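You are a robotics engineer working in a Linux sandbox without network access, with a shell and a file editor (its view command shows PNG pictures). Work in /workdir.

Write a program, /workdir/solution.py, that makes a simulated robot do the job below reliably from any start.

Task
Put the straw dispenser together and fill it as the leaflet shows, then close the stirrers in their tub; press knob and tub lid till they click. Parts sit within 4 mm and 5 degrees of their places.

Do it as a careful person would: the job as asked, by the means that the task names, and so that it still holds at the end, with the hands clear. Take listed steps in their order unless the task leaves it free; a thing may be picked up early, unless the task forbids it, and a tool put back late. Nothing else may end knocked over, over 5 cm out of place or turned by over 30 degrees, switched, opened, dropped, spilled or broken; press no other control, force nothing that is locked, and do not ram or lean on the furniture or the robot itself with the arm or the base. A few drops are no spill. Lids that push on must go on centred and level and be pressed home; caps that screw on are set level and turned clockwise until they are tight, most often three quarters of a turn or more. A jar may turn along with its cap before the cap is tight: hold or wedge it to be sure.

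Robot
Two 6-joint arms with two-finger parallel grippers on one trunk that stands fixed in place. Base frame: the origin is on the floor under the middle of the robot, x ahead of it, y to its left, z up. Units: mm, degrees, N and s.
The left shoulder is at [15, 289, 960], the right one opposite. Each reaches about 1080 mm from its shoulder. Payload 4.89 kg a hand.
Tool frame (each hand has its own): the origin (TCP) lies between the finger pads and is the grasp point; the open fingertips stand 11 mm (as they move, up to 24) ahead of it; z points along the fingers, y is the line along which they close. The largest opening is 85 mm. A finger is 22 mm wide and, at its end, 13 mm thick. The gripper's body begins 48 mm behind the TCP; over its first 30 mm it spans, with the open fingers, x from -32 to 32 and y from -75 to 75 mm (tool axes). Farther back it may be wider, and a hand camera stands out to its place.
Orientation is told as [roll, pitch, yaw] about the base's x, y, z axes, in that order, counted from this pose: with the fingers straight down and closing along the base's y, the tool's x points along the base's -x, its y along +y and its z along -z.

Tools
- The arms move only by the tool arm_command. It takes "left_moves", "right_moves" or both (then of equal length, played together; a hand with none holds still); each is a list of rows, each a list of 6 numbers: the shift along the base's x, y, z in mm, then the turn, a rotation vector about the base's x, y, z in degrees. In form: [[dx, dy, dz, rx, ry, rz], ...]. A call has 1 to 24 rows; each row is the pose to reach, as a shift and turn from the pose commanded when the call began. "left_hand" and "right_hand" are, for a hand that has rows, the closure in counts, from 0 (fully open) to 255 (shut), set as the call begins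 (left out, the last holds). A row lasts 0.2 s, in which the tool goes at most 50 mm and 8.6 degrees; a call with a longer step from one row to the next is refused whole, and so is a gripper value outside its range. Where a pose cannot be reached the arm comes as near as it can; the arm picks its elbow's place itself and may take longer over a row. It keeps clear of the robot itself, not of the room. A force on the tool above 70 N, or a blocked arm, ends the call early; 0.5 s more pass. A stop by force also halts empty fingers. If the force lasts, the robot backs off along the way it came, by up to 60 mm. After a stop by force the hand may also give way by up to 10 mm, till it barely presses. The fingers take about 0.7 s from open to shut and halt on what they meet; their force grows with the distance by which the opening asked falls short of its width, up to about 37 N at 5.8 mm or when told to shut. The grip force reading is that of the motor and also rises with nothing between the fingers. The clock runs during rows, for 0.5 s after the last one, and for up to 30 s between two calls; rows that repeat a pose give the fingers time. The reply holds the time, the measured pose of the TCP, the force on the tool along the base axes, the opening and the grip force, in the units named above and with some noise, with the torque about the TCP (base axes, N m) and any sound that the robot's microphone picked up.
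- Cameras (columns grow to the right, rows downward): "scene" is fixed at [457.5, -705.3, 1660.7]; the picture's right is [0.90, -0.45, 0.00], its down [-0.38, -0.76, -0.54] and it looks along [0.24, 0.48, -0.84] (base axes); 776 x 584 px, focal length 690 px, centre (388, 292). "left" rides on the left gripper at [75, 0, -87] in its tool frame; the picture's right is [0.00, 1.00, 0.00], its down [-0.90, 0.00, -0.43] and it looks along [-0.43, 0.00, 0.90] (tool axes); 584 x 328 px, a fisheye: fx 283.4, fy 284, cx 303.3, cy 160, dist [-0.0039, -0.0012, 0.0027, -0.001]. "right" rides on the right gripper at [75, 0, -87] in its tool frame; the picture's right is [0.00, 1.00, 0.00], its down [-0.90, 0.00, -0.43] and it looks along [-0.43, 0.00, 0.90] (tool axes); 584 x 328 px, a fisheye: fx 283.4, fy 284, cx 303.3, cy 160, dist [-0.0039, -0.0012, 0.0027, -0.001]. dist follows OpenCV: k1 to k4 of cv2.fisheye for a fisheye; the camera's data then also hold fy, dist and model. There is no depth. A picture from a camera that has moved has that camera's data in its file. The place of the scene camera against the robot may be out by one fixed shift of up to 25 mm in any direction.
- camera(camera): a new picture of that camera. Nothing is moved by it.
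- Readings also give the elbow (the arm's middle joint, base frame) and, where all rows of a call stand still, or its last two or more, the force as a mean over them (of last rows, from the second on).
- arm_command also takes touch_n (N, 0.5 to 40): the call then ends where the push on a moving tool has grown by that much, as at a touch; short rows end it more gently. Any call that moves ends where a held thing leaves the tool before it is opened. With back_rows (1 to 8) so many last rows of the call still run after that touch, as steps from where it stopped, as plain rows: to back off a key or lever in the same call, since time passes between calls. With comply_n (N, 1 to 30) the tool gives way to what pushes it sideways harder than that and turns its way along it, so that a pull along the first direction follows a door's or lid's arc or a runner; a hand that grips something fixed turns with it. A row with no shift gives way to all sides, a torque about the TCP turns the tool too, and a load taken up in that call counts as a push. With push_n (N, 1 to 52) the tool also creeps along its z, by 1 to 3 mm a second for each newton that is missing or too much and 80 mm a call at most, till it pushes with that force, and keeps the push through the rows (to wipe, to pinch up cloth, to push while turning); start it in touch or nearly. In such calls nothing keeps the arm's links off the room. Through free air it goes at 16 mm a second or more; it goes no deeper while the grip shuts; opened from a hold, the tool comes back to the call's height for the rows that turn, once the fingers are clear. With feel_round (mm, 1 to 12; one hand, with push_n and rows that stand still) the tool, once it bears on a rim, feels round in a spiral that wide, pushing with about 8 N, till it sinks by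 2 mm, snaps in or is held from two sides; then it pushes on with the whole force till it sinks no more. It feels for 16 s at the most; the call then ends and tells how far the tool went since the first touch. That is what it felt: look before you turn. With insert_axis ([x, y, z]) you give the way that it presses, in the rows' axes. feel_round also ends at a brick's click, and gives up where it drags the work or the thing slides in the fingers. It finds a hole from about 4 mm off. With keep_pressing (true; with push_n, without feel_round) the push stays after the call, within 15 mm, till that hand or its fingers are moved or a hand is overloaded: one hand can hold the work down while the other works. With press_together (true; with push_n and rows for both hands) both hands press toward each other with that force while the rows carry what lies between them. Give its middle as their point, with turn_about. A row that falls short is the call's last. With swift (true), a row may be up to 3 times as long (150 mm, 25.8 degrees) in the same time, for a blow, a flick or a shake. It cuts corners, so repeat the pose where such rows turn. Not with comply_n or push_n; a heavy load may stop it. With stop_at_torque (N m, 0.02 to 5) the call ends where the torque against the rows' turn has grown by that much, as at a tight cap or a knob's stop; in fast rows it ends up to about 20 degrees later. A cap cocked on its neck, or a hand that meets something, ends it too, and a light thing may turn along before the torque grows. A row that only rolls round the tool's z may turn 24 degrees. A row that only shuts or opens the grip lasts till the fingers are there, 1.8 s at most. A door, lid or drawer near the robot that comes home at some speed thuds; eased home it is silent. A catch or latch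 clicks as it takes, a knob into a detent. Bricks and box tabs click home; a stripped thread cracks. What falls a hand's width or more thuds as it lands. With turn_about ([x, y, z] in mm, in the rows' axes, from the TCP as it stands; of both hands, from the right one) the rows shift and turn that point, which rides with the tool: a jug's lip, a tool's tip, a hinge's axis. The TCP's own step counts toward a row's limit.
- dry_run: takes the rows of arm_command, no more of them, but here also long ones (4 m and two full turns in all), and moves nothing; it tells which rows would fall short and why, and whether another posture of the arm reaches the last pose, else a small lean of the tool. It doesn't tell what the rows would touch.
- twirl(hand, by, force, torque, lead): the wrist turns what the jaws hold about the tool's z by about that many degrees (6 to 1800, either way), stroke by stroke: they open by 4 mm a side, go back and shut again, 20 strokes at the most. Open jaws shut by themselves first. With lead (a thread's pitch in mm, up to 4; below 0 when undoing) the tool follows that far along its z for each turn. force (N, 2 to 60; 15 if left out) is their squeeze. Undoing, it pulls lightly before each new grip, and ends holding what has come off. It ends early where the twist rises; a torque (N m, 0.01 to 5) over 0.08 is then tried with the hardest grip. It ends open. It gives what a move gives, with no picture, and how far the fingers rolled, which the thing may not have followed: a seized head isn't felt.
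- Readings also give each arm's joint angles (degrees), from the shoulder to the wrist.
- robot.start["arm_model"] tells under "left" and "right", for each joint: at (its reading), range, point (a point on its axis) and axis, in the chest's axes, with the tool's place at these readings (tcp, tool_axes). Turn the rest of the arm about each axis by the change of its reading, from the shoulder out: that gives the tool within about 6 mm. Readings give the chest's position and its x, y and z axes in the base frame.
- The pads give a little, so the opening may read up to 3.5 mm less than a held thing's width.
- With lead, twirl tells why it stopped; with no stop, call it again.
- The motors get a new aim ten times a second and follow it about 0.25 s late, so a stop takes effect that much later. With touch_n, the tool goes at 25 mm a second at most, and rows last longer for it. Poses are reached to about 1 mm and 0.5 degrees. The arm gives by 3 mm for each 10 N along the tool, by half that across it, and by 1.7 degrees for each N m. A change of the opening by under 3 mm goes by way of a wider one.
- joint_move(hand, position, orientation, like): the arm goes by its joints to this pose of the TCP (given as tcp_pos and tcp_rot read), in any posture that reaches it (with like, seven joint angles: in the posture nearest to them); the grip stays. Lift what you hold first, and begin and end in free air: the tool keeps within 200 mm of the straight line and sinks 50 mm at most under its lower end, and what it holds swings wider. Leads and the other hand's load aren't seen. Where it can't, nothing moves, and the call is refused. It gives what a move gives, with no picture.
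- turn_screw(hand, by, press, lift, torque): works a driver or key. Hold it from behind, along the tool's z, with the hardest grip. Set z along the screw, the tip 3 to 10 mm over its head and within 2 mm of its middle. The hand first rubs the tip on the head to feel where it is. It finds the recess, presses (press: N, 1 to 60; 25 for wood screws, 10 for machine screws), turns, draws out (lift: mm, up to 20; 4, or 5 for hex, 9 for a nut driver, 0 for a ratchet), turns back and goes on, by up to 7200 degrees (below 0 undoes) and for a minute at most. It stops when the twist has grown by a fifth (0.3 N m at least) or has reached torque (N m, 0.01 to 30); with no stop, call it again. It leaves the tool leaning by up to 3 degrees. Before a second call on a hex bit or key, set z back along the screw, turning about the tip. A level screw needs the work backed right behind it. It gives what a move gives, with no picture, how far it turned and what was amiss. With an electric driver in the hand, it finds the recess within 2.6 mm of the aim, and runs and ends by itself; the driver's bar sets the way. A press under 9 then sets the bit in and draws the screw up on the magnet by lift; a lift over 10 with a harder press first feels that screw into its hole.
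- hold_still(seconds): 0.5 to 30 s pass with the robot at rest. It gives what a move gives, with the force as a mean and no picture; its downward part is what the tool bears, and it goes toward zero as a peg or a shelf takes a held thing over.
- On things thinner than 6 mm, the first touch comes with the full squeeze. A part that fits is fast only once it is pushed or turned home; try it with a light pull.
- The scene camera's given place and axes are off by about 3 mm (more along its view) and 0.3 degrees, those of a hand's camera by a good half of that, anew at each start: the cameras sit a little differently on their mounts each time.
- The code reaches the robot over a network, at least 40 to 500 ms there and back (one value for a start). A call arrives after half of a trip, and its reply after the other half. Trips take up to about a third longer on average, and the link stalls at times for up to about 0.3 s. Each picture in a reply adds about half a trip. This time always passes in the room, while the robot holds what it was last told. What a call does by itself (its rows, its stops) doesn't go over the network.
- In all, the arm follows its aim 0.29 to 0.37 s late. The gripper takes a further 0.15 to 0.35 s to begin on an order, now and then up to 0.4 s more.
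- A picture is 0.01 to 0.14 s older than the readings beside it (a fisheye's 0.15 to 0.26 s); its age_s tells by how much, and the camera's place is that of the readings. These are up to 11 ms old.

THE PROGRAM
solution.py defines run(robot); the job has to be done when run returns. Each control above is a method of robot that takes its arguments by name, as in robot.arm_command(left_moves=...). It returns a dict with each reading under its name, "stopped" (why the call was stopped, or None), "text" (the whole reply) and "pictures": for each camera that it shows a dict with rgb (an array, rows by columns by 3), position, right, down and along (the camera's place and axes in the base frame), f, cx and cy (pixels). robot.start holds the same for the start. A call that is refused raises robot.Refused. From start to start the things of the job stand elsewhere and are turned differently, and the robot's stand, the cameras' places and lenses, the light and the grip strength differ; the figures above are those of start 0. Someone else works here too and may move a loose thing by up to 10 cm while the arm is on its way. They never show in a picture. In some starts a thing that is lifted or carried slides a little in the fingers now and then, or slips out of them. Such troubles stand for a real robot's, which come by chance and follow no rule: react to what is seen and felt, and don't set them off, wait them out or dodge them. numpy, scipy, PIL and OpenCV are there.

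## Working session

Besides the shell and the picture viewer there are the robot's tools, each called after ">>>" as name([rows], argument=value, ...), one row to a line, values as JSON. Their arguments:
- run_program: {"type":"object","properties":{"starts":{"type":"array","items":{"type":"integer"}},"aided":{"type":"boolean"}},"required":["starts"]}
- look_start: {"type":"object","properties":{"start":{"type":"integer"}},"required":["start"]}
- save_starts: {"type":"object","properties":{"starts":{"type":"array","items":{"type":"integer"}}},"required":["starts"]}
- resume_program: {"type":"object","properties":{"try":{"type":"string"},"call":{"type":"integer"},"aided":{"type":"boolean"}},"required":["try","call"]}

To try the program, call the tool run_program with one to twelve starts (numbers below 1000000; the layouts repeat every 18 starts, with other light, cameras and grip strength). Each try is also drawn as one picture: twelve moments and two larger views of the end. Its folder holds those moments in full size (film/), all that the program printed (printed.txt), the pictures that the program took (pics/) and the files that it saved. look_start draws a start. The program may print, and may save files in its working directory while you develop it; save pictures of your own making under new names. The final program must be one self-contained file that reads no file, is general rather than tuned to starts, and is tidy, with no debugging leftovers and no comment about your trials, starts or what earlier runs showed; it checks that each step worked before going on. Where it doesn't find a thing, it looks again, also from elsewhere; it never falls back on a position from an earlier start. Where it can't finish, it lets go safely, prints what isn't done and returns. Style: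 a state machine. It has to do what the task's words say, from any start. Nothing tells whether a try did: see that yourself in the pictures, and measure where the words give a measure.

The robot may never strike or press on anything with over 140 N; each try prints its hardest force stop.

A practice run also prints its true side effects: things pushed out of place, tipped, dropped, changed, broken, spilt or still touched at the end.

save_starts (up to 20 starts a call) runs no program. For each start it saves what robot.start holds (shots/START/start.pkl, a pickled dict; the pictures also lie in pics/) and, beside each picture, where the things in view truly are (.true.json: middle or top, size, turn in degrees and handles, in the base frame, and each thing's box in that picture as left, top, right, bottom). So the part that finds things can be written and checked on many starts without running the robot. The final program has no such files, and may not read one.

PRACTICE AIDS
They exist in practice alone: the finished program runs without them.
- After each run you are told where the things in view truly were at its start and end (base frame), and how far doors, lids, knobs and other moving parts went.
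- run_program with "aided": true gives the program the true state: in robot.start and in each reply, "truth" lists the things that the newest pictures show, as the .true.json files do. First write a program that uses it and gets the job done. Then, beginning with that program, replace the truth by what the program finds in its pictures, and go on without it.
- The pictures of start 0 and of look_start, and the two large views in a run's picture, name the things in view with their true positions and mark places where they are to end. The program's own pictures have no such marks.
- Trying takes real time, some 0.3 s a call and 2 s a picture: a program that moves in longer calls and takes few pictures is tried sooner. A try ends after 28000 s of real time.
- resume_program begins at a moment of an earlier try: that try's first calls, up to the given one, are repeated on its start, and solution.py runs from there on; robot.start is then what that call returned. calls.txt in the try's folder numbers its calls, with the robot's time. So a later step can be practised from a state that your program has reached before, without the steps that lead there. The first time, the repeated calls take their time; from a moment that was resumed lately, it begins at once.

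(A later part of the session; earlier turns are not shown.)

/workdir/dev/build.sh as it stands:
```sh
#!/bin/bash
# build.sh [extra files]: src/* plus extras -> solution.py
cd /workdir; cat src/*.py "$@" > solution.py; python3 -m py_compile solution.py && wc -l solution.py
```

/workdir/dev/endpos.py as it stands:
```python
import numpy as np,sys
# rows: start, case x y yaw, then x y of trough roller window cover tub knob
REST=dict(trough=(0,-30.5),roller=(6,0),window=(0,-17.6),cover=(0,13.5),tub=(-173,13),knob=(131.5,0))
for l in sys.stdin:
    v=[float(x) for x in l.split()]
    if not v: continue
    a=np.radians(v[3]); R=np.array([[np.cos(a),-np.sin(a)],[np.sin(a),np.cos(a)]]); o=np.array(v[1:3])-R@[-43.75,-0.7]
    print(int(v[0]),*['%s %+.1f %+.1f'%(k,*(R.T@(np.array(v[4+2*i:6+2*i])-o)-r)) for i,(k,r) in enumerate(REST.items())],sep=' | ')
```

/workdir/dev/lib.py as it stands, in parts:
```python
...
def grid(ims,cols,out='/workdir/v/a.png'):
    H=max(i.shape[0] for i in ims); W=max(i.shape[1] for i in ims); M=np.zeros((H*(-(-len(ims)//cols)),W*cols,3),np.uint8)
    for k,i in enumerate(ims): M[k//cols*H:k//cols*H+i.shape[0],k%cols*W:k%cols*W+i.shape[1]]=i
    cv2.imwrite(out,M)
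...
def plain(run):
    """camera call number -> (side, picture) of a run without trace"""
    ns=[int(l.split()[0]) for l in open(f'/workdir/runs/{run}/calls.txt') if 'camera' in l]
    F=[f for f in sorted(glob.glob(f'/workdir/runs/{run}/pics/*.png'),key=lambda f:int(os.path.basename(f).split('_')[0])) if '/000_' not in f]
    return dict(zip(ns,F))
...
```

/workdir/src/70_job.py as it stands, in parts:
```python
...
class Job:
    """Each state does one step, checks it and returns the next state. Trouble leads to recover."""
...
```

>>> run_program(starts=[3012,3013,3014,3015,3016,3017,3018,3019,3020,3021,3022,3023], aided=false)

```text
start 3012: the program ran to its end; ended at 872 s after 384 calls; force stops 0; side effects: none; picture: runs/045_start3012/film.png
truly, at the start (base frame, mm): dispenser case middle [769.0, -20.0, 802.0], turned -92.0 degrees; jumbo straw middle [774.0, -353.0, 767.0], turned -179.0 degrees; jumbo straw middle [743.0, -354.0, 767.0], turned -179.0 degrees; jumbo straw middle [712.0, -354.0, 767.0], turned -179.0 degrees; jumbo straw middle [681.0, -355.0, 767.0], turned -179.0 degrees; straw trough middle [940.0, -403.0, 755.0], turned 62.0 degrees; grooved roller middle [817.0, -352.0, 766.0], turned 1.0 degrees; dispenser window middle [795.0, 306.0, 790.0], turned -89.0 degrees; dispenser cover middle [964.0, 306.0, 770.0], turned 171.0 degrees; slim stirrer tub middle [653.0, 429.0, 807.0], turned 38.0 degrees; stirrer bundle middle [685.0, 304.0, 805.0], turned -89.0 degrees; roller knob middle [635.0, -356.0, 765.0], turned 1.0 degrees; slim tub lid middle [631.0, 185.0, 752.0], turned -20.0 degrees; tub parts board middle [780.0, 306.0, 755.0], turned -89.0 degrees; straw parts board middle [766.0, -353.0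, 753.0], turned -89.0 degrees
truly, at the end (base frame, mm): dispenser case middle [773.0, 4.0, 802.0], turned -92.0 degrees; jumbo straw middle [768.0, -353.0, 767.0], turned -179.0 degrees; jumbo straw middle [737.0, -354.0, 767.0], turned -179.0 degrees; jumbo straw middle [706.0, -354.0, 767.0], turned -179.0 degrees; jumbo straw middle [675.0, -355.0, 767.0], turned -179.0 degrees; straw trough middle [739.0, -39.0, 759.0], turned 87.0 degrees; grooved roller middle [772.0, -44.0, 784.0], turned 178.0 degrees; dispenser window middle [795.0, 307.0, 790.0], turned -89.0 degrees; dispenser cover middle [964.0, 307.0, 770.0], turned 171.0 degrees; slim stirrer tub middle [654.0, 430.0, 807.0], turned 38.0 degrees; stirrer bundle middle [685.0, 306.0, 805.0], turned -89.0 degrees; roller knob middle [632.0, -355.0, 764.0], turned 178.0 degrees; slim tub lid middle [631.0, 186.0, 752.0], turned -20.0 degrees; straw parts board middle [759.0, -353.0, 753.0], turned -89.0 degrees
trough, centre: it caught on the way in
trough, centre: it caught on the way in
trough, centre: it caught on the way in
knob, locate: the knob is not where it was
knob, pick: it is not where it was
knob, insert: it caught 12.0 mm short of its seat
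knob, insert: it caught 10.9 mm short of its seat
knob, insert: it caught 11.5 mm short of its seat
knob, pick: the right arm was stopped: stopped in row 7 (right hand): the held thing left the tool; the commanded pose is now the measured one
knob, align: it has slid too far in the fingers
knob, insert: it caught 10.2 mm short of its seat
knob, insert: it caught 9.9 mm short of its seat
knob, insert: it caught 7.6 mm short of its seat
knob, insert: it caught 6.6 mm short of its seat
knob, insert: it caught 5.2 mm short of its seat
knob, insert: it caught 5.1 mm short of its seat
knob, insert: it caught 4.6 mm short of its seat
knob, insert: it caught 5.6 mm short of its seat
knob, insert: it caught 6.2 mm short of its seat
Not done: knob, window, straw 1, straw 2, straw 3, straw 4, cover, tub, bundle, lid

start 3013: the program ran to its end; ended at 939 s after 409 calls; force stops 0; side effects: none; picture: runs/045_start3013/film.png
truly, at the start (base frame, mm): dispenser case middle [723.0, -173.0, 802.0], turned -28.0 degrees; jumbo straw middle [740.0, -489.0, 767.0], turned -177.0 degrees; jumbo straw middle [709.0, -490.0, 767.0], turned -177.0 degrees; jumbo straw middle [678.0, -492.0, 767.0], turned -177.0 degrees; jumbo straw middle [647.0, -493.0, 767.0], turned -177.0 degrees; straw trough middle [922.0, -541.0, 755.0], turned 45.0 degrees; grooved roller middle [782.0, -487.0, 766.0], turned 3.0 degrees; dispenser window middle [740.0, 155.0, 790.0], turned -90.0 degrees; dispenser cover middle [830.0, 155.0, 771.0], turned -90.0 degrees; slim stirrer tub middle [574.0, 284.0, 807.0], turned 101.0 degrees; stirrer bundle middle [630.0, 155.0, 805.0], turned -90.0 degrees; roller knob middle [600.0, -496.0, 765.0], turned 3.0 degrees; slim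 tub lid middle [559.0, 133.0, 753.0], turned -27.0 degrees; tub parts board middle [725.0, 155.0, 755.0], turned -90.0 degrees; straw parts board middle [731.0, -489.0, 753.0], turned -87.0 degrees
truly, at the end (base frame, mm): dispenser case middle [723.0, -173.0, 802.0], turned -28.0 degrees; jumbo straw middle [756.0, -202.0, 801.0], turned -118.0 degrees; jumbo straw middle [763.0, -191.0, 795.0], turned 62.0 degrees; jumbo straw middle [773.0, -175.0, 805.0], turned -118.0 degrees; jumbo straw middle [767.0, -182.0, 800.0], turned 62.0 degrees; straw trough middle [748.0, -220.0, 756.0], turned 152.0 degrees; grooved roller middle [766.0, -196.0, 784.0], turned -118.0 degrees; dispenser window middle [752.0, -208.0, 822.0], turned -28.0 degrees; dispenser cover middle [769.0, -181.0, 877.0], turned -28.0 degrees; slim stirrer tub middle [614.0, -101.0, 807.0], turned 104.0 degrees; stirrer bundle middle [614.0, -103.0, 809.0], turned -122.0 degrees; roller knob middle [878.0, -255.0, 785.0], turned 62.0 degrees; slim tub lid middle [614.0, -101.0, 865.0], turned -55.0 degrees; straw parts board middle [731.0, -489.0, 753.0], turned -87.0 degrees; fresh cartridge middle [790.0, 618.0, 825.0], turned -90.0 degrees; filter hood middle [790.0, 655.0, 839.0], turned -90.0 degrees
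window, thread: it caught on the way in
window, thread: it caught on the way in
tub, carry: the left arm was stopped: stopped in row 17 (left hand): the held thing left the tool; the commanded pose is now the measured one
tub, check: it is not to be seen at its place
tub, insert: it caught 27.6 mm short of its seat
The dispenser is put together and filled, and the stirrer tub is closed.

start 3014: the program ran to its end; ended at 626 s after 291 calls; force stops 0; side effects: none; picture: runs/045_start3014/film.png
truly, at the start (base frame, mm): dispenser case middle [667.0, 9.0, 802.0], turned -15.0 degrees; jumbo straw middle [691.0, -323.0, 767.0], turned 179.0 degrees; jumbo straw middle [660.0, -322.0, 767.0], turned 179.0 degrees; jumbo straw middle [629.0, -322.0, 767.0], turned 179.0 degrees; jumbo straw middle [598.0, -321.0, 767.0], turned 179.0 degrees; straw trough middle [873.0, -379.0, 754.0], turned 108.0 degrees; grooved roller middle [734.0, -324.0, 766.0], turned -1.0 degrees; dispenser window middle [682.0, 310.0, 790.0], turned -87.0 degrees; dispenser cover middle [836.0, 337.0, 770.0], turned 27.0 degrees; slim stirrer tub middle [591.0, 404.0, 807.0], turned -35.0 degrees; stirrer bundle middle [572.0, 305.0, 805.0], turned -87.0 degrees; roller knob middle [552.0, -320.0, 765.0], turned -1.0 degrees; slim tub lid middle [523.0, 216.0, 754.0], turned -52.0 degrees; straw parts board middle [683.0, -323.0, 753.0], turned -91.0 degrees; tub parts board middle [667.0, 309.0, 755.0], turned -87.0 degrees
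truly, at the end (base frame, mm): dispenser case middle [631.0, 6.0, 802.0], turned -52.0 degrees; jumbo straw middle [691.0, -323.0, 767.0], turned 179.0 degrees; jumbo straw middle [660.0, -322.0, 767.0], turned 179.0 degrees; jumbo straw middle [629.0, -322.0, 767.0], turned 179.0 degrees; jumbo straw middle [598.0, -321.0, 767.0], turned 179.0 degrees; straw trough middle [636.0, -48.0, 756.0], turned 128.0 degrees; grooved roller middle [662.0, -32.0, 784.0], turned -142.0 degrees; dispenser window middle [681.0, 314.0, 790.0], turned -88.0 degrees; dispenser cover middle [835.0, 337.0, 770.0], turned 26.0 degrees; slim stirrer tub middle [591.0, 409.0, 807.0], turned -36.0 degrees; stirrer bundle middle [571.0, 310.0, 805.0], turned -88.0 degrees; roller knob middle [552.0, -318.0, 764.0], turned 0.0 degrees; slim tub lid middle [520.0, 223.0, 754.0], turned -53.0 degrees; tub parts board middle [666.0, 313.0, 755.0], turned -88.0 degrees; straw parts board middle [683.0, -323.0, 753.0], turned -91.0 degrees; scrap tray middle [735.0, 560.0, 755.0], turned -90.0 degrees
knob, insert: it caught 12.8 mm short of its seat
knob, insert: it caught 11.9 mm short of its seat
knob, insert: it caught 10.8 mm short of its seat
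knob, insert: it caught 6.4 mm short of its seat
knob, insert: it did not click
knob, insert: it did not click
knob, insert: it caught 4.2 mm short of its seat
knob, insert: it did not click
knob, insert: it did not click
knob, insert: it caught 3.3 mm short of its seat
knob, insert: it did not click
knob, insert: it did not click
knob, insert: it did not click
knob, insert: it did not click
knob, insert: it caught 3.9 mm short of its seat
knob, insert: it did not click
Not done: knob, window, straw 1, straw 2, straw 3, straw 4, cover, tub, bundle, lid

start 3015: the program ran to its end; ended at 839 s after 333 calls; force stops 0; side effects: none; picture: runs/045_start3015/film.png
truly, at the start (base frame, mm): dispenser case middle [758.0, 26.0, 802.0], turned -89.0 degrees; jumbo straw middle [784.0, -295.0, 767.0], turned -180.0 degrees; jumbo straw middle [753.0, -295.0, 767.0], turned -180.0 degrees; jumbo straw middle [722.0, -295.0, 767.0], turned -180.0 degrees; jumbo straw middle [691.0, -295.0, 767.0], turned -180.0 degrees; straw trough middle [979.0, -284.0, 754.0], turned 39.0 degrees; grooved roller middle [826.0, -295.0, 766.0], turned 0.0 degrees; dispenser window middle [790.0, 346.0, 790.0], turned -90.0 degrees; dispenser cover middle [952.0, 406.0, 770.0], turned -173.0 degrees; slim stirrer tub middle [707.0, 275.0, 807.0], turned 31.0 degrees; stirrer bundle middle [680.0, 346.0, 805.0], turned -90.0 degrees; roller knob middle [644.0, -295.0, 765.0], turned 0.0 degrees; slim tub lid middle [617.0, 330.0, 754.0], turned -110.0 degrees; tub parts board middle [775.0, 346.0, 755.0], turned -90.0 degrees; straw parts board middle [775.0, -295.0, 753.0], turned -90.0 degrees
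truly, at the end (base frame, mm): dispenser case middle [758.0, 27.0, 802.0], turned -89.0 degrees; jumbo straw middle [749.0, -15.0, 801.0], turned -179.0 degrees; jumbo straw middle [781.0, -16.0, 805.0], turned -179.0 degrees; jumbo straw middle [773.0, -15.0, 800.0], turned 1.0 degrees; jumbo straw middle [763.0, -15.0, 795.0], turned 1.0 degrees; straw trough middle [730.0, -16.0, 756.0], turned 91.0 degrees; grooved roller middle [760.0, -22.0, 784.0], turned -179.0 degrees; dispenser window middle [743.0, -18.0, 822.0], turned -89.0 degrees; dispenser cover middle [775.0, -16.0, 877.0], turned 91.0 degrees; slim stirrer tub middle [769.0, 158.0, 807.0], turned 33.0 degrees; stirrer bundle middle [770.0, 153.0, 809.0], turned -119.0 degrees; roller knob middle [762.0, -149.0, 785.0], turned 1.0 degrees; slim tub lid middle [769.0, 158.0, 865.0], turned -109.0 degrees
The dispenser is put together and filled, and the stirrer tub is closed.

start 3016: the program ran to its end; ended at 735 s after 312 calls; force stops 0; side effects: none; picture: runs/045_start3016/film.png
truly, at the start (base frame, mm): dispenser case middle [738.0, -18.0, 802.0], turned -90.0 degrees; jumbo straw middle [791.0, -339.0, 767.0], turned -179.0 degrees; jumbo straw middle [760.0, -339.0, 767.0], turned -179.0 degrees; jumbo straw middle [729.0, -340.0, 767.0], turned -179.0 degrees; jumbo straw middle [698.0, -340.0, 767.0], turned -179.0 degrees; straw trough middle [988.0, -366.0, 754.0], turned 137.0 degrees; grooved roller middle [833.0, -338.0, 766.0], turned 1.0 degrees; dispenser window middle [792.0, 308.0, 790.0], turned -90.0 degrees; dispenser cover middle [947.0, 334.0, 769.0], turned 82.0 degrees; slim stirrer tub middle [726.0, 417.0, 807.0], turned -59.0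 degrees; stirrer bundle middle [682.0, 308.0, 805.0], turned -90.0 degrees; roller knob middle [651.0, -341.0, 765.0], turned 1.0 degrees; slim tub lid middle [602.0, 383.0, 751.0], turned -93.0 degrees; straw parts board middle [782.0, -339.0, 753.0], turned -89.0 degrees; tub parts board middle [777.0, 308.0, 755.0], turned -90.0 degrees
truly, at the end (base frame, mm): dispenser case middle [738.0, -18.0, 802.0], turned -90.0 degrees; jumbo straw middle [728.0, -61.0, 801.0], turned 180.0 degrees; jumbo straw middle [741.0, -60.0, 795.0], turned 0.0 degrees; jumbo straw middle [760.0, -60.0, 805.0], turned 180.0 degrees; jumbo straw middle [752.0, -61.0, 800.0], turned 0.0 degrees; straw trough middle [708.0, -60.0, 756.0], turned 90.0 degrees; grooved roller middle [739.0, -66.0, 784.0], turned 180.0 degrees; dispenser window middle [721.0, -61.0, 822.0], turned -90.0 degrees; dispenser cover middle [752.0, -61.0, 877.0], turned 90.0 degrees; slim stirrer tub middle [752.0, 112.0, 807.0], turned -89.0 degrees; stirrer bundle middle [751.0, 110.0, 809.0], turned -114.0 degrees; roller knob middle [738.0, -192.0, 785.0], turned 0.0 degrees; slim tub lid middle [752.0, 112.0, 865.0], turned -153.0 degrees
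The dispenser is put together and filled, and the stirrer tub is closed.

start 3017: the program ran to its end; ended at 943 s after 413 calls; force stops 0; side effects: none; picture: runs/045_start3017/film.png
truly, at the start (base frame, mm): dispenser case middle [617.0, -96.0, 802.0], turned 34.0 degrees; jumbo straw middle [617.0, -402.0, 767.0], turned -178.0 degrees; jumbo straw middle [586.0, -403.0, 767.0], turned -178.0 degrees; jumbo straw middle [555.0, -404.0, 767.0], turned -178.0 degrees; jumbo straw middle [524.0, -405.0, 767.0], turned -178.0 degrees; straw trough middle [817.0, -437.0, 754.0], turned 30.0 degrees; grooved roller middle [660.0, -401.0, 766.0], turned 2.0 degrees; dispenser window middle [621.0, 254.0, 790.0], turned -87.0 degrees; dispenser cover middle [711.0, 259.0, 771.0], turned -87.0 degrees; slim stirrer tub middle [482.0, 361.0, 807.0], turned -122.0 degrees; stirrer bundle middle [511.0, 249.0, 805.0], turned -87.0 degrees; roller knob middle [478.0, -407.0, 765.0], turned 2.0 degrees; slim tub lid middle [516.0, 161.0, 754.0], turned -87.0 degrees; straw parts board middle [609.0, -402.0, 753.0], turned -88.0 degrees; tub parts board middle [606.0, 254.0, 755.0], turned -87.0 degrees
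truly, at the end (base frame, mm): dispenser case middle [545.0, -76.0, 802.0], turned -68.0 degrees; jumbo straw middle [553.0, -121.0, 802.0], turned 22.0 degrees; jumbo straw middle [560.0, -117.0, 795.0], turned -158.0 degrees; jumbo straw middle [574.0, -111.0, 800.0], turned 22.0 degrees; straw trough middle [534.0, -129.0, 756.0], turned 112.0 degrees; grooved roller middle [565.0, -121.0, 784.0], turned 22.0 degrees; dispenser window middle [547.0, -124.0, 822.0], turned -68.0 degrees; dispenser cover middle [576.0, -109.0, 877.0], turned -68.0 degrees; slim stirrer tub middle [510.0, 50.0, 807.0], turned -159.0 degrees; stirrer bundle middle [505.0, 47.0, 809.0], turned -96.0 degrees; roller knob middle [612.0, -238.0, 785.0], turned 22.0 degrees; slim tub lid middle [510.0, 50.0, 865.0], turned -65.0 degrees; straw parts board middle [609.0, -402.0, 753.0], turned -88.0 degrees; scrap tray middle [685.0, 510.0, 755.0], turned -90.0 degrees; fresh cartridge middle [690.0, 718.0, 825.0], turned -90.0 degrees; filter hood middle [690.0, 755.0, 839.0], turned -90.0 degrees
case, pick: it is not where it was
roller, align: it has slid too far in the fingers
The dispenser is put together and filled, and the stirrer tub is closed.

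start 3018: the program ran to its end; ended at 746 s after 327 calls; force stops 0; side effects: none; picture: runs/045_start3018/film.png
truly, at the start (base frame, mm): dispenser case middle [762.0, -21.0, 802.0], turned -98.0 degrees; jumbo straw middle [723.0, -355.0, 767.0], turned 179.0 degrees; jumbo straw middle [692.0, -355.0, 767.0], turned 179.0 degrees; jumbo straw middle [661.0, -355.0, 767.0], turned 179.0 degrees; jumbo straw middle [630.0, -354.0, 767.0], turned 179.0 degrees; straw trough middle [912.0, -310.0, 754.0], turned 175.0 degrees; grooved roller middle [766.0, -356.0, 766.0], turned -1.0 degrees; dispenser window middle [740.0, 305.0, 790.0], turned -90.0 degrees; dispenser cover middle [830.0, 305.0, 771.0], turned -90.0 degrees; slim stirrer tub middle [692.0, 408.0, 807.0], turned 77.0 degrees; stirrer bundle middle [630.0, 305.0, 805.0], turned -90.0 degrees; roller knob middle [584.0, -354.0, 765.0], turned 0.0 degrees; slim tub lid middle [604.0, 238.0, 754.0], turned -13.0 degrees; straw parts board middle [715.0, -355.0, 753.0], turned -91.0 degrees; tub parts board middle [725.0, 305.0, 755.0], turned -90.0 degrees
truly, at the end (base frame, mm): dispenser case middle [763.0, -20.0, 802.0], turned -98.0 degrees; jumbo straw middle [747.0, -61.0, 802.0], turned 172.0 degrees; jumbo straw middle [770.0, -63.0, 800.0], turned -8.0 degrees; jumbo straw middle [761.0, -62.0, 794.0], turned -8.0 degrees; straw trough middle [727.0, -59.0, 756.0], turned -98.0 degrees; grooved roller middle [756.0, -69.0, 784.0], turned 172.0 degrees; dispenser window middle [740.0, -62.0, 822.0], turned -98.0 degrees; dispenser cover middle [772.0, -65.0, 877.0], turned -97.0 degrees; slim stirrer tub middle [794.0, 108.0, 807.0], turned 39.0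 degrees; stirrer bundle middle [792.0, 106.0, 809.0], turned -100.0 degrees; roller knob middle [740.0, -194.0, 785.0], turned -8.0 degrees; slim tub lid middle [794.0, 108.0, 865.0], turned -20.0 degrees; straw parts board middle [715.0, -355.0, 753.0], turned -91.0 degrees; tub parts board middle [725.0, 305.0, 755.0], turned -90.0 degrees; scrap tray middle [785.0, 560.0, 755.0], turned -90.0 degrees
The dispenser is put together and filled, and the stirrer tub is closed.

start 3019: the program ran to its end; ended at 638 s after 264 calls; force stops 0; side effects: none; picture: runs/045_start3019/film.png
truly, at the start (base frame, mm): dispenser case middle [594.0, -75.0, 802.0], turned -54.0 degrees; jumbo straw middle [634.0, -395.0, 767.0], turned -180.0 degrees; jumbo straw middle [603.0, -395.0, 767.0], turned -180.0 degrees; jumbo straw middle [572.0, -395.0, 767.0], turned -180.0 degrees; jumbo straw middle [541.0, -395.0, 767.0], turned -180.0 degrees; straw trough middle [747.0, -395.0, 756.0], turned -90.0 degrees; grooved roller middle [676.0, -395.0, 766.0], turned 0.0 degrees; dispenser window middle [640.0, 255.0, 790.0], turned -90.0 degrees; dispenser cover middle [734.0, 239.0, 771.0], turned 81.0 degrees; slim stirrer tub middle [551.0, 358.0, 807.0], turned 158.0 degrees; stirrer bundle middle [530.0, 255.0, 805.0], turned -90.0 degrees; roller knob middle [494.0, -395.0, 765.0], turned 0.0 degrees; slim tub lid middle [530.0, 167.0, 754.0], turned -90.0 degrees; tub parts board middle [625.0, 255.0, 755.0], turned -90.0 degrees; dispenser leaflet middle [919.0, -24.0, 873.0], turned -91.0 degrees; straw parts board middle [625.0, -395.0, 753.0], turned -90.0 degrees
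truly, at the end (base frame, mm): dispenser case middle [587.0, -65.0, 802.0], turned -54.0 degrees; jumbo straw middle [633.0, -395.0, 767.0], turned 180.0 degrees; jumbo straw middle [602.0, -395.0, 767.0], turned 180.0 degrees; jumbo straw middle [571.0, -395.0, 767.0], turned 180.0 degrees; jumbo straw middle [540.0, -395.0, 767.0], turned 180.0 degrees; straw trough middle [588.0, -118.0, 756.0], turned -54.0 degrees; grooved roller middle [616.0, -104.0, 784.0], turned -144.0 degrees; dispenser window middle [640.0, 255.0, 790.0], turned -90.0 degrees; dispenser cover middle [734.0, 239.0, 771.0], turned 81.0 degrees; slim stirrer tub middle [551.0, 358.0, 807.0], turned 158.0 degrees; stirrer bundle middle [530.0, 255.0, 805.0], turned -90.0 degrees; roller knob middle [494.0, -394.0, 765.0], turned 2.0 degrees; slim tub lid middle [530.0, 167.0, 754.0], turned -90.0 degrees; straw parts board middle [624.0, -395.0, 753.0], turned -90.0 degrees; scrap tray middle [685.0, 510.0, 755.0], turned -90.0 degrees; tub parts board middle [625.0, 255.0, 755.0], turned -90.0 degrees
knob, insert: it caught 12.8 mm short of its seat
knob, insert: it did not click
knob, insert: it did not click
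knob, insert: it did not click
knob, insert: it did not click
knob, insert: it did not click
knob, insert: it caught 6.9 mm short of its seat
knob, insert: it caught 3.2 mm short of its seat
knob, insert: it did not click
knob, insert: it caught 4.5 mm short of its seat
knob, insert: it caught 4.8 mm short of its seat
knob, insert: it did not click
knob, insert: it caught 7.2 mm short of its seat
knob, insert: it caught 6.1 mm short of its seat
knob, insert: it did not click
knob, insert: it did not click
Not done: knob, window, straw 1, straw 2, straw 3, straw 4, cover, tub, bundle, lid

start 3020: the program ran to its end; ended at 774 s after 336 calls; force stops 0; side effects: none; picture: runs/045_start3020/film.png
truly, at the start (base frame, mm): dispenser case middle [717.0, 7.0, 802.0], turned 156.0 degrees; jumbo straw middle [725.0, -323.0, 767.0], turned -179.0 degrees; jumbo straw middle [694.0, -324.0, 767.0], turned -179.0 degrees; jumbo straw middle [663.0, -324.0, 767.0], turned -179.0 degrees; jumbo straw middle [632.0, -325.0, 767.0], turned -179.0 degrees; straw trough middle [839.0, -260.0, 756.0], turned -94.0 degrees; grooved roller middle [767.0, -322.0, 766.0], turned 1.0 degrees; dispenser window middle [740.0, 305.0, 790.0], turned -90.0 degrees; dispenser cover middle [893.0, 377.0, 771.0], turned 180.0 degrees; slim stirrer tub middle [666.0, 406.0, 807.0], turned -117.0 degrees; stirrer bundle middle [630.0, 305.0, 805.0], turned -90.0 degrees; roller knob middle [585.0, -326.0, 765.0], turned 1.0 degrees; slim tub lid middle [559.0, 250.0, 753.0], turned 46.0 degrees; tub parts board middle [725.0, 305.0, 755.0], turned -90.0 degrees; straw parts board middle [716.0, -323.0, 753.0], turned -89.0 degrees; scrap tray middle [785.0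, 560.0, 755.0], turned -90.0 degrees
truly, at the end (base frame, mm): dispenser case middle [600.0, -11.0, 802.0], turned -89.0 degrees; jumbo straw middle [591.0, -54.0, 802.0], turned -179.0 degrees; straw trough middle [571.0, -54.0, 756.0], turned 91.0 degrees; grooved roller middle [601.0, -60.0, 784.0], turned -179.0 degrees; dispenser window middle [585.0, -56.0, 822.0], turned -89.0 degrees; dispenser cover middle [616.0, -55.0, 877.0], turned 91.0 degrees; slim stirrer tub middle [610.0, 121.0, 807.0], turned -147.0 degrees; stirrer bundle middle [610.0, 120.0, 809.0], turned -119.0 degrees; roller knob middle [605.0, -186.0, 785.0], turned 1.0 degrees; slim tub lid middle [610.0, 121.0, 865.0], turned 14.0 degrees; straw parts board middle [716.0, -323.0, 753.0], turned -89.0 degrees; tub parts board middle [725.0, 305.0, 755.0], turned -90.0 degrees; scrap tray middle [785.0, 560.0, 755.0], turned -90.0 degrees
The dispenser is put together and filled, and the stirrer tub is closed.

start 3021: the program ran to its end; ended at 867 s after 329 calls; force stops 0; side effects: none; picture: runs/045_start3021/film.png
truly, at the start (base frame, mm): dispenser case middle [691.0, -69.0, 802.0], turned -84.0 degrees; jumbo straw middle [634.0, -395.0, 767.0], turned -180.0 degrees; jumbo straw middle [603.0, -395.0, 767.0], turned -180.0 degrees; jumbo straw middle [572.0, -395.0, 767.0], turned -180.0 degrees; jumbo straw middle [541.0, -395.0, 767.0], turned -180.0 degrees; straw trough middle [844.0, -396.0, 754.0], turned 18.0 degrees; grooved roller middle [676.0, -395.0, 766.0], turned 0.0 degrees; dispenser window middle [640.0, 255.0, 790.0], turned -90.0 degrees; dispenser cover middle [730.0, 255.0, 771.0], turned -90.0 degrees; slim stirrer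 tub middle [508.0, 357.0, 807.0], turned -32.0 degrees; stirrer bundle middle [530.0, 255.0, 805.0], turned -90.0 degrees; roller knob middle [494.0, -395.0, 765.0], turned 0.0 degrees; slim tub lid middle [450.0, 163.0, 751.0], turned -89.0 degrees; tub parts board middle [625.0, 255.0, 755.0], turned -90.0 degrees; straw parts board middle [625.0, -395.0, 753.0], turned -90.0 degrees
truly, at the end (base frame, mm): dispenser case middle [691.0, -69.0, 802.0], turned -84.0 degrees; jumbo straw middle [686.0, -114.0, 802.0], turned -174.0 degrees; jumbo straw middle [709.0, -110.0, 800.0], turned 6.0 degrees; jumbo straw middle [699.0, -111.0, 794.0], turned 6.0 degrees; straw trough middle [666.0, -116.0, 756.0], turned 96.0 degrees; grooved roller middle [697.0, -117.0, 784.0], turned -174.0 degrees; dispenser window middle [680.0, -115.0, 822.0], turned -84.0 degrees; dispenser cover middle [711.0, -109.0, 877.0], turned -83.0 degrees; slim stirrer tub middle [690.0, 62.0, 807.0], turned -56.0 degrees; stirrer bundle middle [691.0, 61.0, 809.0], turned -109.0 degrees; roller knob middle [711.0, -243.0, 785.0], turned 6.0 degrees; slim tub lid middle [690.0, 62.0, 865.0], turned -54.0 degrees; straw parts board middle [625.0, -395.0, 753.0], turned -90.0 degrees; scrap tray middle [685.0, 510.0, 755.0], turned -90.0 degrees; fresh cartridge middle [690.0, 718.0, 825.0], turned -90.0 degrees; filter hood middle [690.0, 755.0, 839.0], turned -90.0 degrees
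The dispenser is put together and filled, and the stirrer tub is closed.

start 3022: the program ran to its end; ended at 826 s after 343 calls; force stops 0; side effects: none; picture: runs/045_start3022/film.png
truly, at the start (base frame, mm): dispenser case middle [768.0, -48.0, 802.0], turned -178.0 degrees; jumbo straw middle [784.0, -345.0, 767.0], turned -180.0 degrees; jumbo straw middle [753.0, -345.0, 767.0], turned -180.0 degrees; jumbo straw middle [722.0, -345.0, 767.0], turned -180.0 degrees; jumbo straw middle [691.0, -345.0, 767.0], turned -180.0 degrees; straw trough middle [967.0, -301.0, 755.0], turned -15.0 degrees; grooved roller middle [826.0, -345.0, 766.0], turned 0.0 degrees; dispenser window middle [774.0, 287.0, 790.0], turned -90.0 degrees; dispenser cover middle [935.0, 335.0, 770.0], turned 48.0 degrees; slim stirrer tub middle [658.0, 414.0, 807.0], turned -80.0 degrees; stirrer bundle middle [664.0, 286.0, 805.0], turned -90.0 degrees; roller knob middle [644.0, -345.0, 765.0], turned 0.0 degrees; slim tub lid middle [707.0, 198.0, 754.0], turned 130.0 degrees; straw parts board middle [775.0, -345.0, 753.0], turned -90.0 degrees; tub parts board middle [759.0, 287.0, 755.0], turned -90.0 degrees
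truly, at the end (base frame, mm): dispenser case middle [647.0, -28.0, 802.0], turned -90.0 degrees; straw trough middle [617.0, -72.0, 756.0], turned -90.0 degrees; dispenser window middle [630.0, -72.0, 822.0], turned -90.0 degrees; dispenser cover middle [663.0, -70.0, 877.0], turned 90.0 degrees; slim stirrer tub middle [661.0, 102.0, 807.0], turned -110.0 degrees; stirrer bundle middle [661.0, 102.0, 809.0], turned -115.0 degrees; roller knob middle [648.0, -203.0, 785.0], turned 0.0 degrees; slim tub lid middle [661.0, 102.0, 865.0], turned 131.0 degrees
The dispenser is put together and filled, and the stirrer tub is closed.

start 3023: the program ran to its end; ended at 898 s after 392 calls; force stops 0; side effects: none; picture: runs/045_start3023/film.png
truly, at the start (base frame, mm): dispenser case middle [775.0, -48.0, 802.0], turned 178.0 degrees; jumbo straw middle [787.0, -378.0, 767.0], turned 176.0 degrees; jumbo straw middle [756.0, -376.0, 767.0], turned 176.0 degrees; jumbo straw middle [725.0, -373.0, 767.0], turned 176.0 degrees; jumbo straw middle [694.0, -371.0, 767.0], turned 176.0 degrees; straw trough middle [966.0, -391.0, 755.0], turned 23.0 degrees; grooved roller middle [829.0, -382.0, 766.0], turned -4.0 degrees; dispenser window middle [790.0, 255.0, 790.0], turned -90.0 degrees; dispenser cover middle [946.0, 288.0, 769.0], turned 86.0 degrees; slim stirrer tub middle [708.0, 369.0, 807.0], turned -14.0 degrees; stirrer bundle middle [680.0, 255.0, 805.0], turned -90.0 degrees; roller knob middle [648.0, -367.0, 765.0], turned -4.0 degrees; slim tub lid middle [628.0, 166.0, 754.0], turned 1.0 degrees; straw parts board middle [778.0, -378.0, 753.0], turned -94.0 degrees; tub parts board middle [775.0, 255.0, 755.0], turned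 -90.0 degrees
truly, at the end (base frame, mm): dispenser case middle [745.0, -58.0, 802.0], turned -95.0 degrees; jumbo straw middle [731.0, -97.0, 801.0], turned 175.0 degrees; jumbo straw middle [755.0, -101.0, 800.0], turned -5.0 degrees; jumbo straw middle [745.0, -101.0, 794.0], turned -5.0 degrees; straw trough middle [712.0, -99.0, 756.0], turned 85.0 degrees; grooved roller middle [742.0, -107.0, 784.0], turned 175.0 degrees; dispenser window middle [725.0, -101.0, 822.0], turned -95.0 degrees; dispenser cover middle [757.0, -103.0, 877.0], turned 85.0 degrees; slim stirrer tub middle [768.0, 71.0, 807.0], turned -49.0 degrees; stirrer bundle middle [770.0, 66.0, 809.0], turned -99.0 degrees; roller knob middle [732.0, -234.0, 785.0], turned -5.0 degrees; slim tub lid middle [768.0, 71.0, 865.0], turned -4.0 degrees; straw parts board middle [779.0, -378.0, 753.0], turned -94.0 degrees
bundle, carry: the left arm was stopped: stopped in row 12 (left hand): the held thing left the tool; the commanded pose is now the measured one
bundle, check: it is not to be seen at its place
The dispenser is put together and filled, and the stirrer tub is closed.
```

```bash
cd /workdir; export OMP_NUM_THREADS=1; python dev/endpos.py <<'E'
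3012 773 4 -92 739 -39 772 -44
3014 631 6 -52 636 -48 662 -32
3019 587 -65 -54 588 -118 616 -104
E
cat > /tmp/r5.py <<'E'
exec(open('/workdir/dev/lib.py').read())
for run in ('045_start3012','045_start3014','045_start3019'):
    P=plain(run); print(run,' '.join('%d%s'%(n,'L' if 'left' in f else 'R') for n,f in P.items()))
E
python /tmp/r5.py; head -3 runs/045_start3019/calls.txt; ls runs/045_start3019/pics | head -5
```

```text
045_start3012 3R 5R 7R 9R 11R 14L 16L 18L 20L 22L 24L 27L 29L 32R 34R 36R 38R 40R 42R 48R 50L 55R 56L 62R 63L 69R 70L 83R 84L 87R 89R 91R 99R 101L 111R 112L 115R 117R 120R 122R 124R 126R 128R 131L 133L 135L 137L 139L 142R 144R 146R 148R 150R 152R 154R 156R 158R 160R 162R 165L 167L 169L 171L 173L 176R 178R 180R 182R 184R 186R 194R 196L 202R 203L 209R 210L 221R 223R 225R 232R 234R 236R 238R 240R 243L 245L 247L 249L 251L 254R 256R 258R 260R 262R 264R 272R 274L 281R 283R 285R 291R 293L 297R 298L 302R 303L 313R 315R 317R 324R 326L 331R 332L 336R 337L 343R 344L 350R 351L 362R 364R 366R 372R 374L
045_start3014 3R 5R 7R 9R 11R 14L 16L 18L 20L 22L 25R 27R 29R 32L 34L 36L 38L 40L 42L 52L 54L 56L 59R 61R 63R 71R 73L 85R 86L 89R 91R 93R 99R 101L 110R 111L 114R 116R 118R 125R 127L 133R 134L 140R 141L 146R 147L 153R 154L 166R 168R 170R 176R 178L 184R 185L 189R 190L 196R 197L 202R 203L 215R 217R 219R 226R 228L 233R 234L 239R 240L 246R 247L 253R 254L 267R 269R 271R 278R 280L
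045_start3019 3R 5R 7R 9R 11R 14L 16L 18L 20L 22L 24L 26L 28L 31R 33R 35R 37R 39R 41R 47R 50L 64R 65L 68R 70R 72R 78R 80L 90R 91L 94R 96R 98R 106R 108L 113R 114L 119R 120L 126R 127L 132R 133L 145R 147R 149R 155R 157L 163R 164L 168R 169L 173R 174L 180R 181L 192R 194R 196R 202R 204L 210R 211L 217R 218L 224R 225L 229R 230L 242R 244R 246R 252R 254L
1 3.3 s arm_command
2 5.7 s arm_command
3 6.0 s camera
000_left.json
000_left.png
000_right.json
000_right.png
000_scene.jsonTraceback (most recent call last):
  File "/workdir/dev/endpos.py", line 8, in <module>
    print(int(v[0]),*['%s %+.1f %+.1f'%(k,*(R.T@(np.array(v[4+2*i:6+2*i])-o)-r)) for i,(k,r) in enumerate(REST.items())],sep=' | ')
                                                 ~~~~~~~~~~~~~~~~~~~~~~~~^~
ValueError: operands could not be broadcast together with shapes (0,) (2,) 
```

```bash
cd /workdir; export OMP_NUM_THREADS=1; python dev/endpos.py <<'E' | cut -c1-50
3012 773 4 -92 739 -39 772 -44 0 0 0 0 0 0 0 0
3014 631 6 -52 636 -48 662 -32 0 0 0 0 0 0 0 0
3019 587 -65 -54 588 -118 616 -104 0 0 0 0 0 0 0 0
E
cat > /tmp/r5.py <<'E'
exec(open('/workdir/dev/lib.py').read())
ims=[]
for run,ns in (('045_start3019',(106,108,114)),('045_start3014',(125,127,134)),('045_start3012',(194,196,203))):
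    P=plain(run)
    for n in ns:
        im=cv2.imread(P[n])[::-1,::-1].astype(np.float32); im=np.clip(im/np.percentile(im,97,axis=(0,1)),0,1)**0.7*255
        ims.append(im.astype(np.uint8))
grid(ims,3)
E
python /tmp/r5.py
```

```text
3012 | trough +0.4 -2.7 | roller -1.7 -0.0 | windo
3014 | trough +1.9 +0.5 | roller -0.7 +0.3 | windo
3019 | trough -0.3 -0.5 | roller -1.2 -0.2 | windo
```

View /workdir/v/a.png

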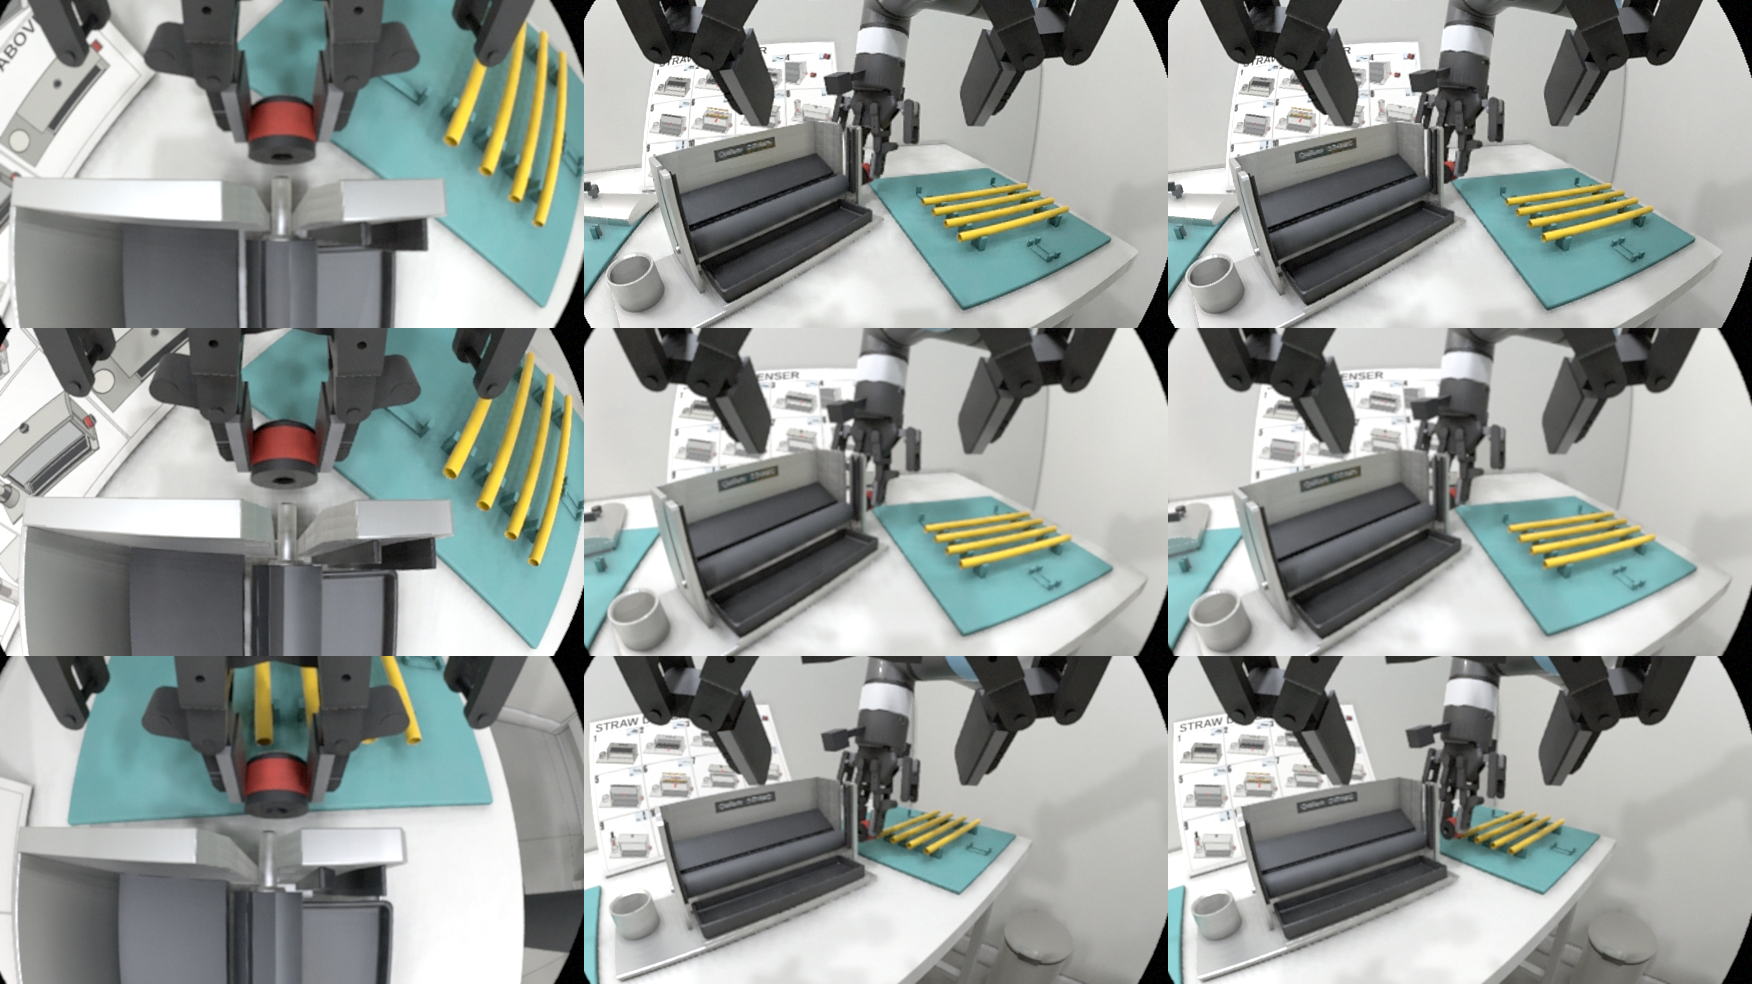

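```bash
cd /workdir; cat > dev/stopknob.py <<'E'


PATIENCE = 4
_choose = Job.choose
def _stop(self):
    return None if self.name == "window" else _choose(self)
_stop.__name__ = "choose"
Job.choose = _stop
Job.give_up = lambda self: None
E
dev/build.sh dev/trace.py dev/stopknob.py
```

```text
2014 solution.py
```

>>> run_program(starts=[3019,3014,3012], aided=true)

```text
start 3019: the program ran to its end; ended at 441 s after 166 calls; force stops 0; side effects: none; picture: runs/046_start3019/film.png
truly, at the start (base frame, mm): dispenser case middle [594.0, -75.0, 802.0], turned -54.0 degrees; jumbo straw middle [634.0, -395.0, 767.0], turned -180.0 degrees; jumbo straw middle [603.0, -395.0, 767.0], turned -180.0 degrees; jumbo straw middle [572.0, -395.0, 767.0], turned -180.0 degrees; jumbo straw middle [541.0, -395.0, 767.0], turned -180.0 degrees; straw trough middle [747.0, -395.0, 756.0], turned -90.0 degrees; grooved roller middle [676.0, -395.0, 766.0], turned 0.0 degrees; dispenser window middle [640.0, 255.0, 790.0], turned -90.0 degrees; dispenser cover middle [734.0, 239.0, 771.0], turned 81.0 degrees; slim stirrer tub middle [551.0, 358.0, 807.0], turned 158.0 degrees; stirrer bundle middle [530.0, 255.0, 805.0], turned -90.0 degrees; roller knob middle [494.0, -395.0, 765.0], turned 0.0 degrees; slim tub lid middle [530.0, 167.0, 754.0], turned -90.0 degrees; tub parts board middle [625.0, 255.0, 755.0], turned -90.0 degrees; dispenser leaflet middle [919.0, -24.0, 873.0], turned -91.0 degrees; straw parts board middle [625.0, -395.0, 753.0], turned -90.0 degrees
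truly, at the end (base frame, mm): dispenser case middle [594.0, -75.0, 802.0], turned -54.0 degrees; jumbo straw middle [633.0, -395.0, 767.0], turned 180.0 degrees; jumbo straw middle [602.0, -395.0, 767.0], turned 180.0 degrees; jumbo straw middle [571.0, -395.0, 767.0], turned 180.0 degrees; jumbo straw middle [540.0, -395.0, 767.0], turned 180.0 degrees; straw trough middle [595.0, -128.0, 756.0], turned -54.0 degrees; grooved roller middle [623.0, -114.0, 784.0], turned -143.0 degrees; dispenser window middle [640.0, 255.0, 790.0], turned -90.0 degrees; dispenser cover middle [734.0, 239.0, 771.0], turned 81.0 degrees; slim stirrer tub middle [551.0, 358.0, 807.0], turned 158.0 degrees; stirrer bundle middle [530.0, 255.0, 805.0], turned -90.0 degrees; roller knob middle [699.0, -215.0, 785.0], turned 37.0 degrees; slim tub lid middle [530.0, 167.0, 754.0], turned -90.0 degrees; straw parts board middle [624.0, -395.0, 753.0], turned -90.0 degrees; dispenser leaflet middle [919.0, -24.0, 873.0], turned -91.0 degrees
knob, pick: it is not where it was

start 3014: the program ran to its end; ended at 412 s after 167 calls; force stops 0; side effects: none; picture: runs/046_start3014/film.png
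truly, at the start (base frame, mm): dispenser case middle [667.0, 9.0, 802.0], turned -15.0 degrees; jumbo straw middle [691.0, -323.0, 767.0], turned 179.0 degrees; jumbo straw middle [660.0, -322.0, 767.0], turned 179.0 degrees; jumbo straw middle [629.0, -322.0, 767.0], turned 179.0 degrees; jumbo straw middle [598.0, -321.0, 767.0], turned 179.0 degrees; straw trough middle [873.0, -379.0, 754.0], turned 108.0 degrees; grooved roller middle [734.0, -324.0, 766.0], turned -1.0 degrees; dispenser window middle [682.0, 310.0, 790.0], turned -87.0 degrees; dispenser cover middle [836.0, 337.0, 770.0], turned 27.0 degrees; slim stirrer tub middle [591.0, 404.0, 807.0], turned -35.0 degrees; stirrer bundle middle [572.0, 305.0, 805.0], turned -87.0 degrees; roller knob middle [552.0, -320.0, 765.0], turned -1.0 degrees; slim tub lid middle [523.0, 216.0, 754.0], turned -52.0 degrees; straw parts board middle [683.0, -323.0, 753.0], turned -91.0 degrees; tub parts board middle [667.0, 309.0, 755.0], turned -87.0 degrees
truly, at the end (base frame, mm): dispenser case middle [645.0, -7.0, 802.0], turned -51.0 degrees; jumbo straw middle [691.0, -323.0, 767.0], turned 179.0 degrees; jumbo straw middle [660.0, -322.0, 767.0], turned 179.0 degrees; jumbo straw middle [629.0, -322.0, 767.0], turned 179.0 degrees; jumbo straw middle [598.0, -321.0, 767.0], turned 179.0 degrees; straw trough middle [648.0, -59.0, 756.0], turned 129.0 degrees; grooved roller middle [675.0, -45.0, 784.0], turned -141.0 degrees; dispenser window middle [682.0, 310.0, 790.0], turned -87.0 degrees; dispenser cover middle [836.0, 337.0, 770.0], turned 27.0 degrees; slim stirrer tub middle [591.0, 404.0, 807.0], turned -35.0 degrees; stirrer bundle middle [572.0, 305.0, 805.0], turned -87.0 degrees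; roller knob middle [754.0, -144.0, 785.0], turned 39.0 degrees; slim tub lid middle [523.0, 216.0, 754.0], turned -52.0 degrees; straw parts board middle [683.0, -323.0, 753.0], turned -91.0 degrees; dispenser leaflet middle [960.0, -20.0, 873.0], turned -90.0 degrees
trough, pick: it is not where it was

start 3012: the program ran to its end; ended at 315 s after 136 calls; force stops 0; side effects: station knob is still touched; picture: runs/046_start3012/film.png
truly, at the start (base frame, mm): dispenser case middle [769.0, -20.0, 802.0], turned -92.0 degrees; jumbo straw middle [774.0, -353.0, 767.0], turned -179.0 degrees; jumbo straw middle [743.0, -354.0, 767.0], turned -179.0 degrees; jumbo straw middle [712.0, -354.0, 767.0], turned -179.0 degrees; jumbo straw middle [681.0, -355.0, 767.0], turned -179.0 degrees; straw trough middle [940.0, -403.0, 755.0], turned 62.0 degrees; grooved roller middle [817.0, -352.0, 766.0], turned 1.0 degrees; dispenser window middle [795.0, 306.0, 790.0], turned -89.0 degrees; dispenser cover middle [964.0, 306.0, 770.0], turned 171.0 degrees; slim stirrer tub middle [653.0, 429.0, 807.0], turned 38.0 degrees; stirrer bundle middle [685.0, 304.0, 805.0], turned -89.0 degrees; roller knob middle [635.0, -356.0, 765.0], turned 1.0 degrees; slim tub lid middle [631.0, 185.0, 752.0], turned -20.0 degrees; tub parts board middle [780.0, 306.0, 755.0], turned -89.0 degrees; straw parts board middle [766.0, -353.0, 753.0], turned -89.0 degrees
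truly, at the end (base frame, mm): dispenser case middle [770.0, -11.0, 802.0], turned -92.0 degrees; jumbo straw middle [772.0, -353.0, 767.0], turned -179.0 degrees; jumbo straw middle [741.0, -354.0, 767.0], turned -179.0 degrees; jumbo straw middle [710.0, -354.0, 767.0], turned -179.0 degrees; jumbo straw middle [679.0, -355.0, 767.0], turned -179.0 degrees; straw trough middle [738.0, -53.0, 756.0], turned 88.0 degrees; grooved roller middle [769.0, -60.0, 784.0], turned -2.0 degrees; dispenser window middle [795.0, 306.0, 790.0], turned -89.0 degrees; dispenser cover middle [964.0, 306.0, 770.0], turned 171.0 degrees; slim stirrer tub middle [653.0, 429.0, 807.0], turned 38.0 degrees; stirrer bundle middle [685.0, 304.0, 805.0], turned -89.0 degrees; roller knob middle [763.0, -200.0, 787.0], turned -4.0 degrees; slim tub lid middle [631.0, 185.0, 752.0], turned -20.0 degrees; straw parts board middle [763.0, -353.0, 753.0], turned -89.0 degrees; dispenser leaflet middle [1070.0, -41.0, 873.0], turned -90.0 degrees; tub parts board middle [780.0, 306.0, 755.0], turned -89.0 degrees
trough, centre: it caught on the way in
knob, insert: it caught 11.9 mm short of its seat
knob, insert: it caught 10.4 mm short of its seat
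knob, insert: it caught 9.0 mm short of its seat
knob, insert: it caught 6.8 mm short of its seat
```

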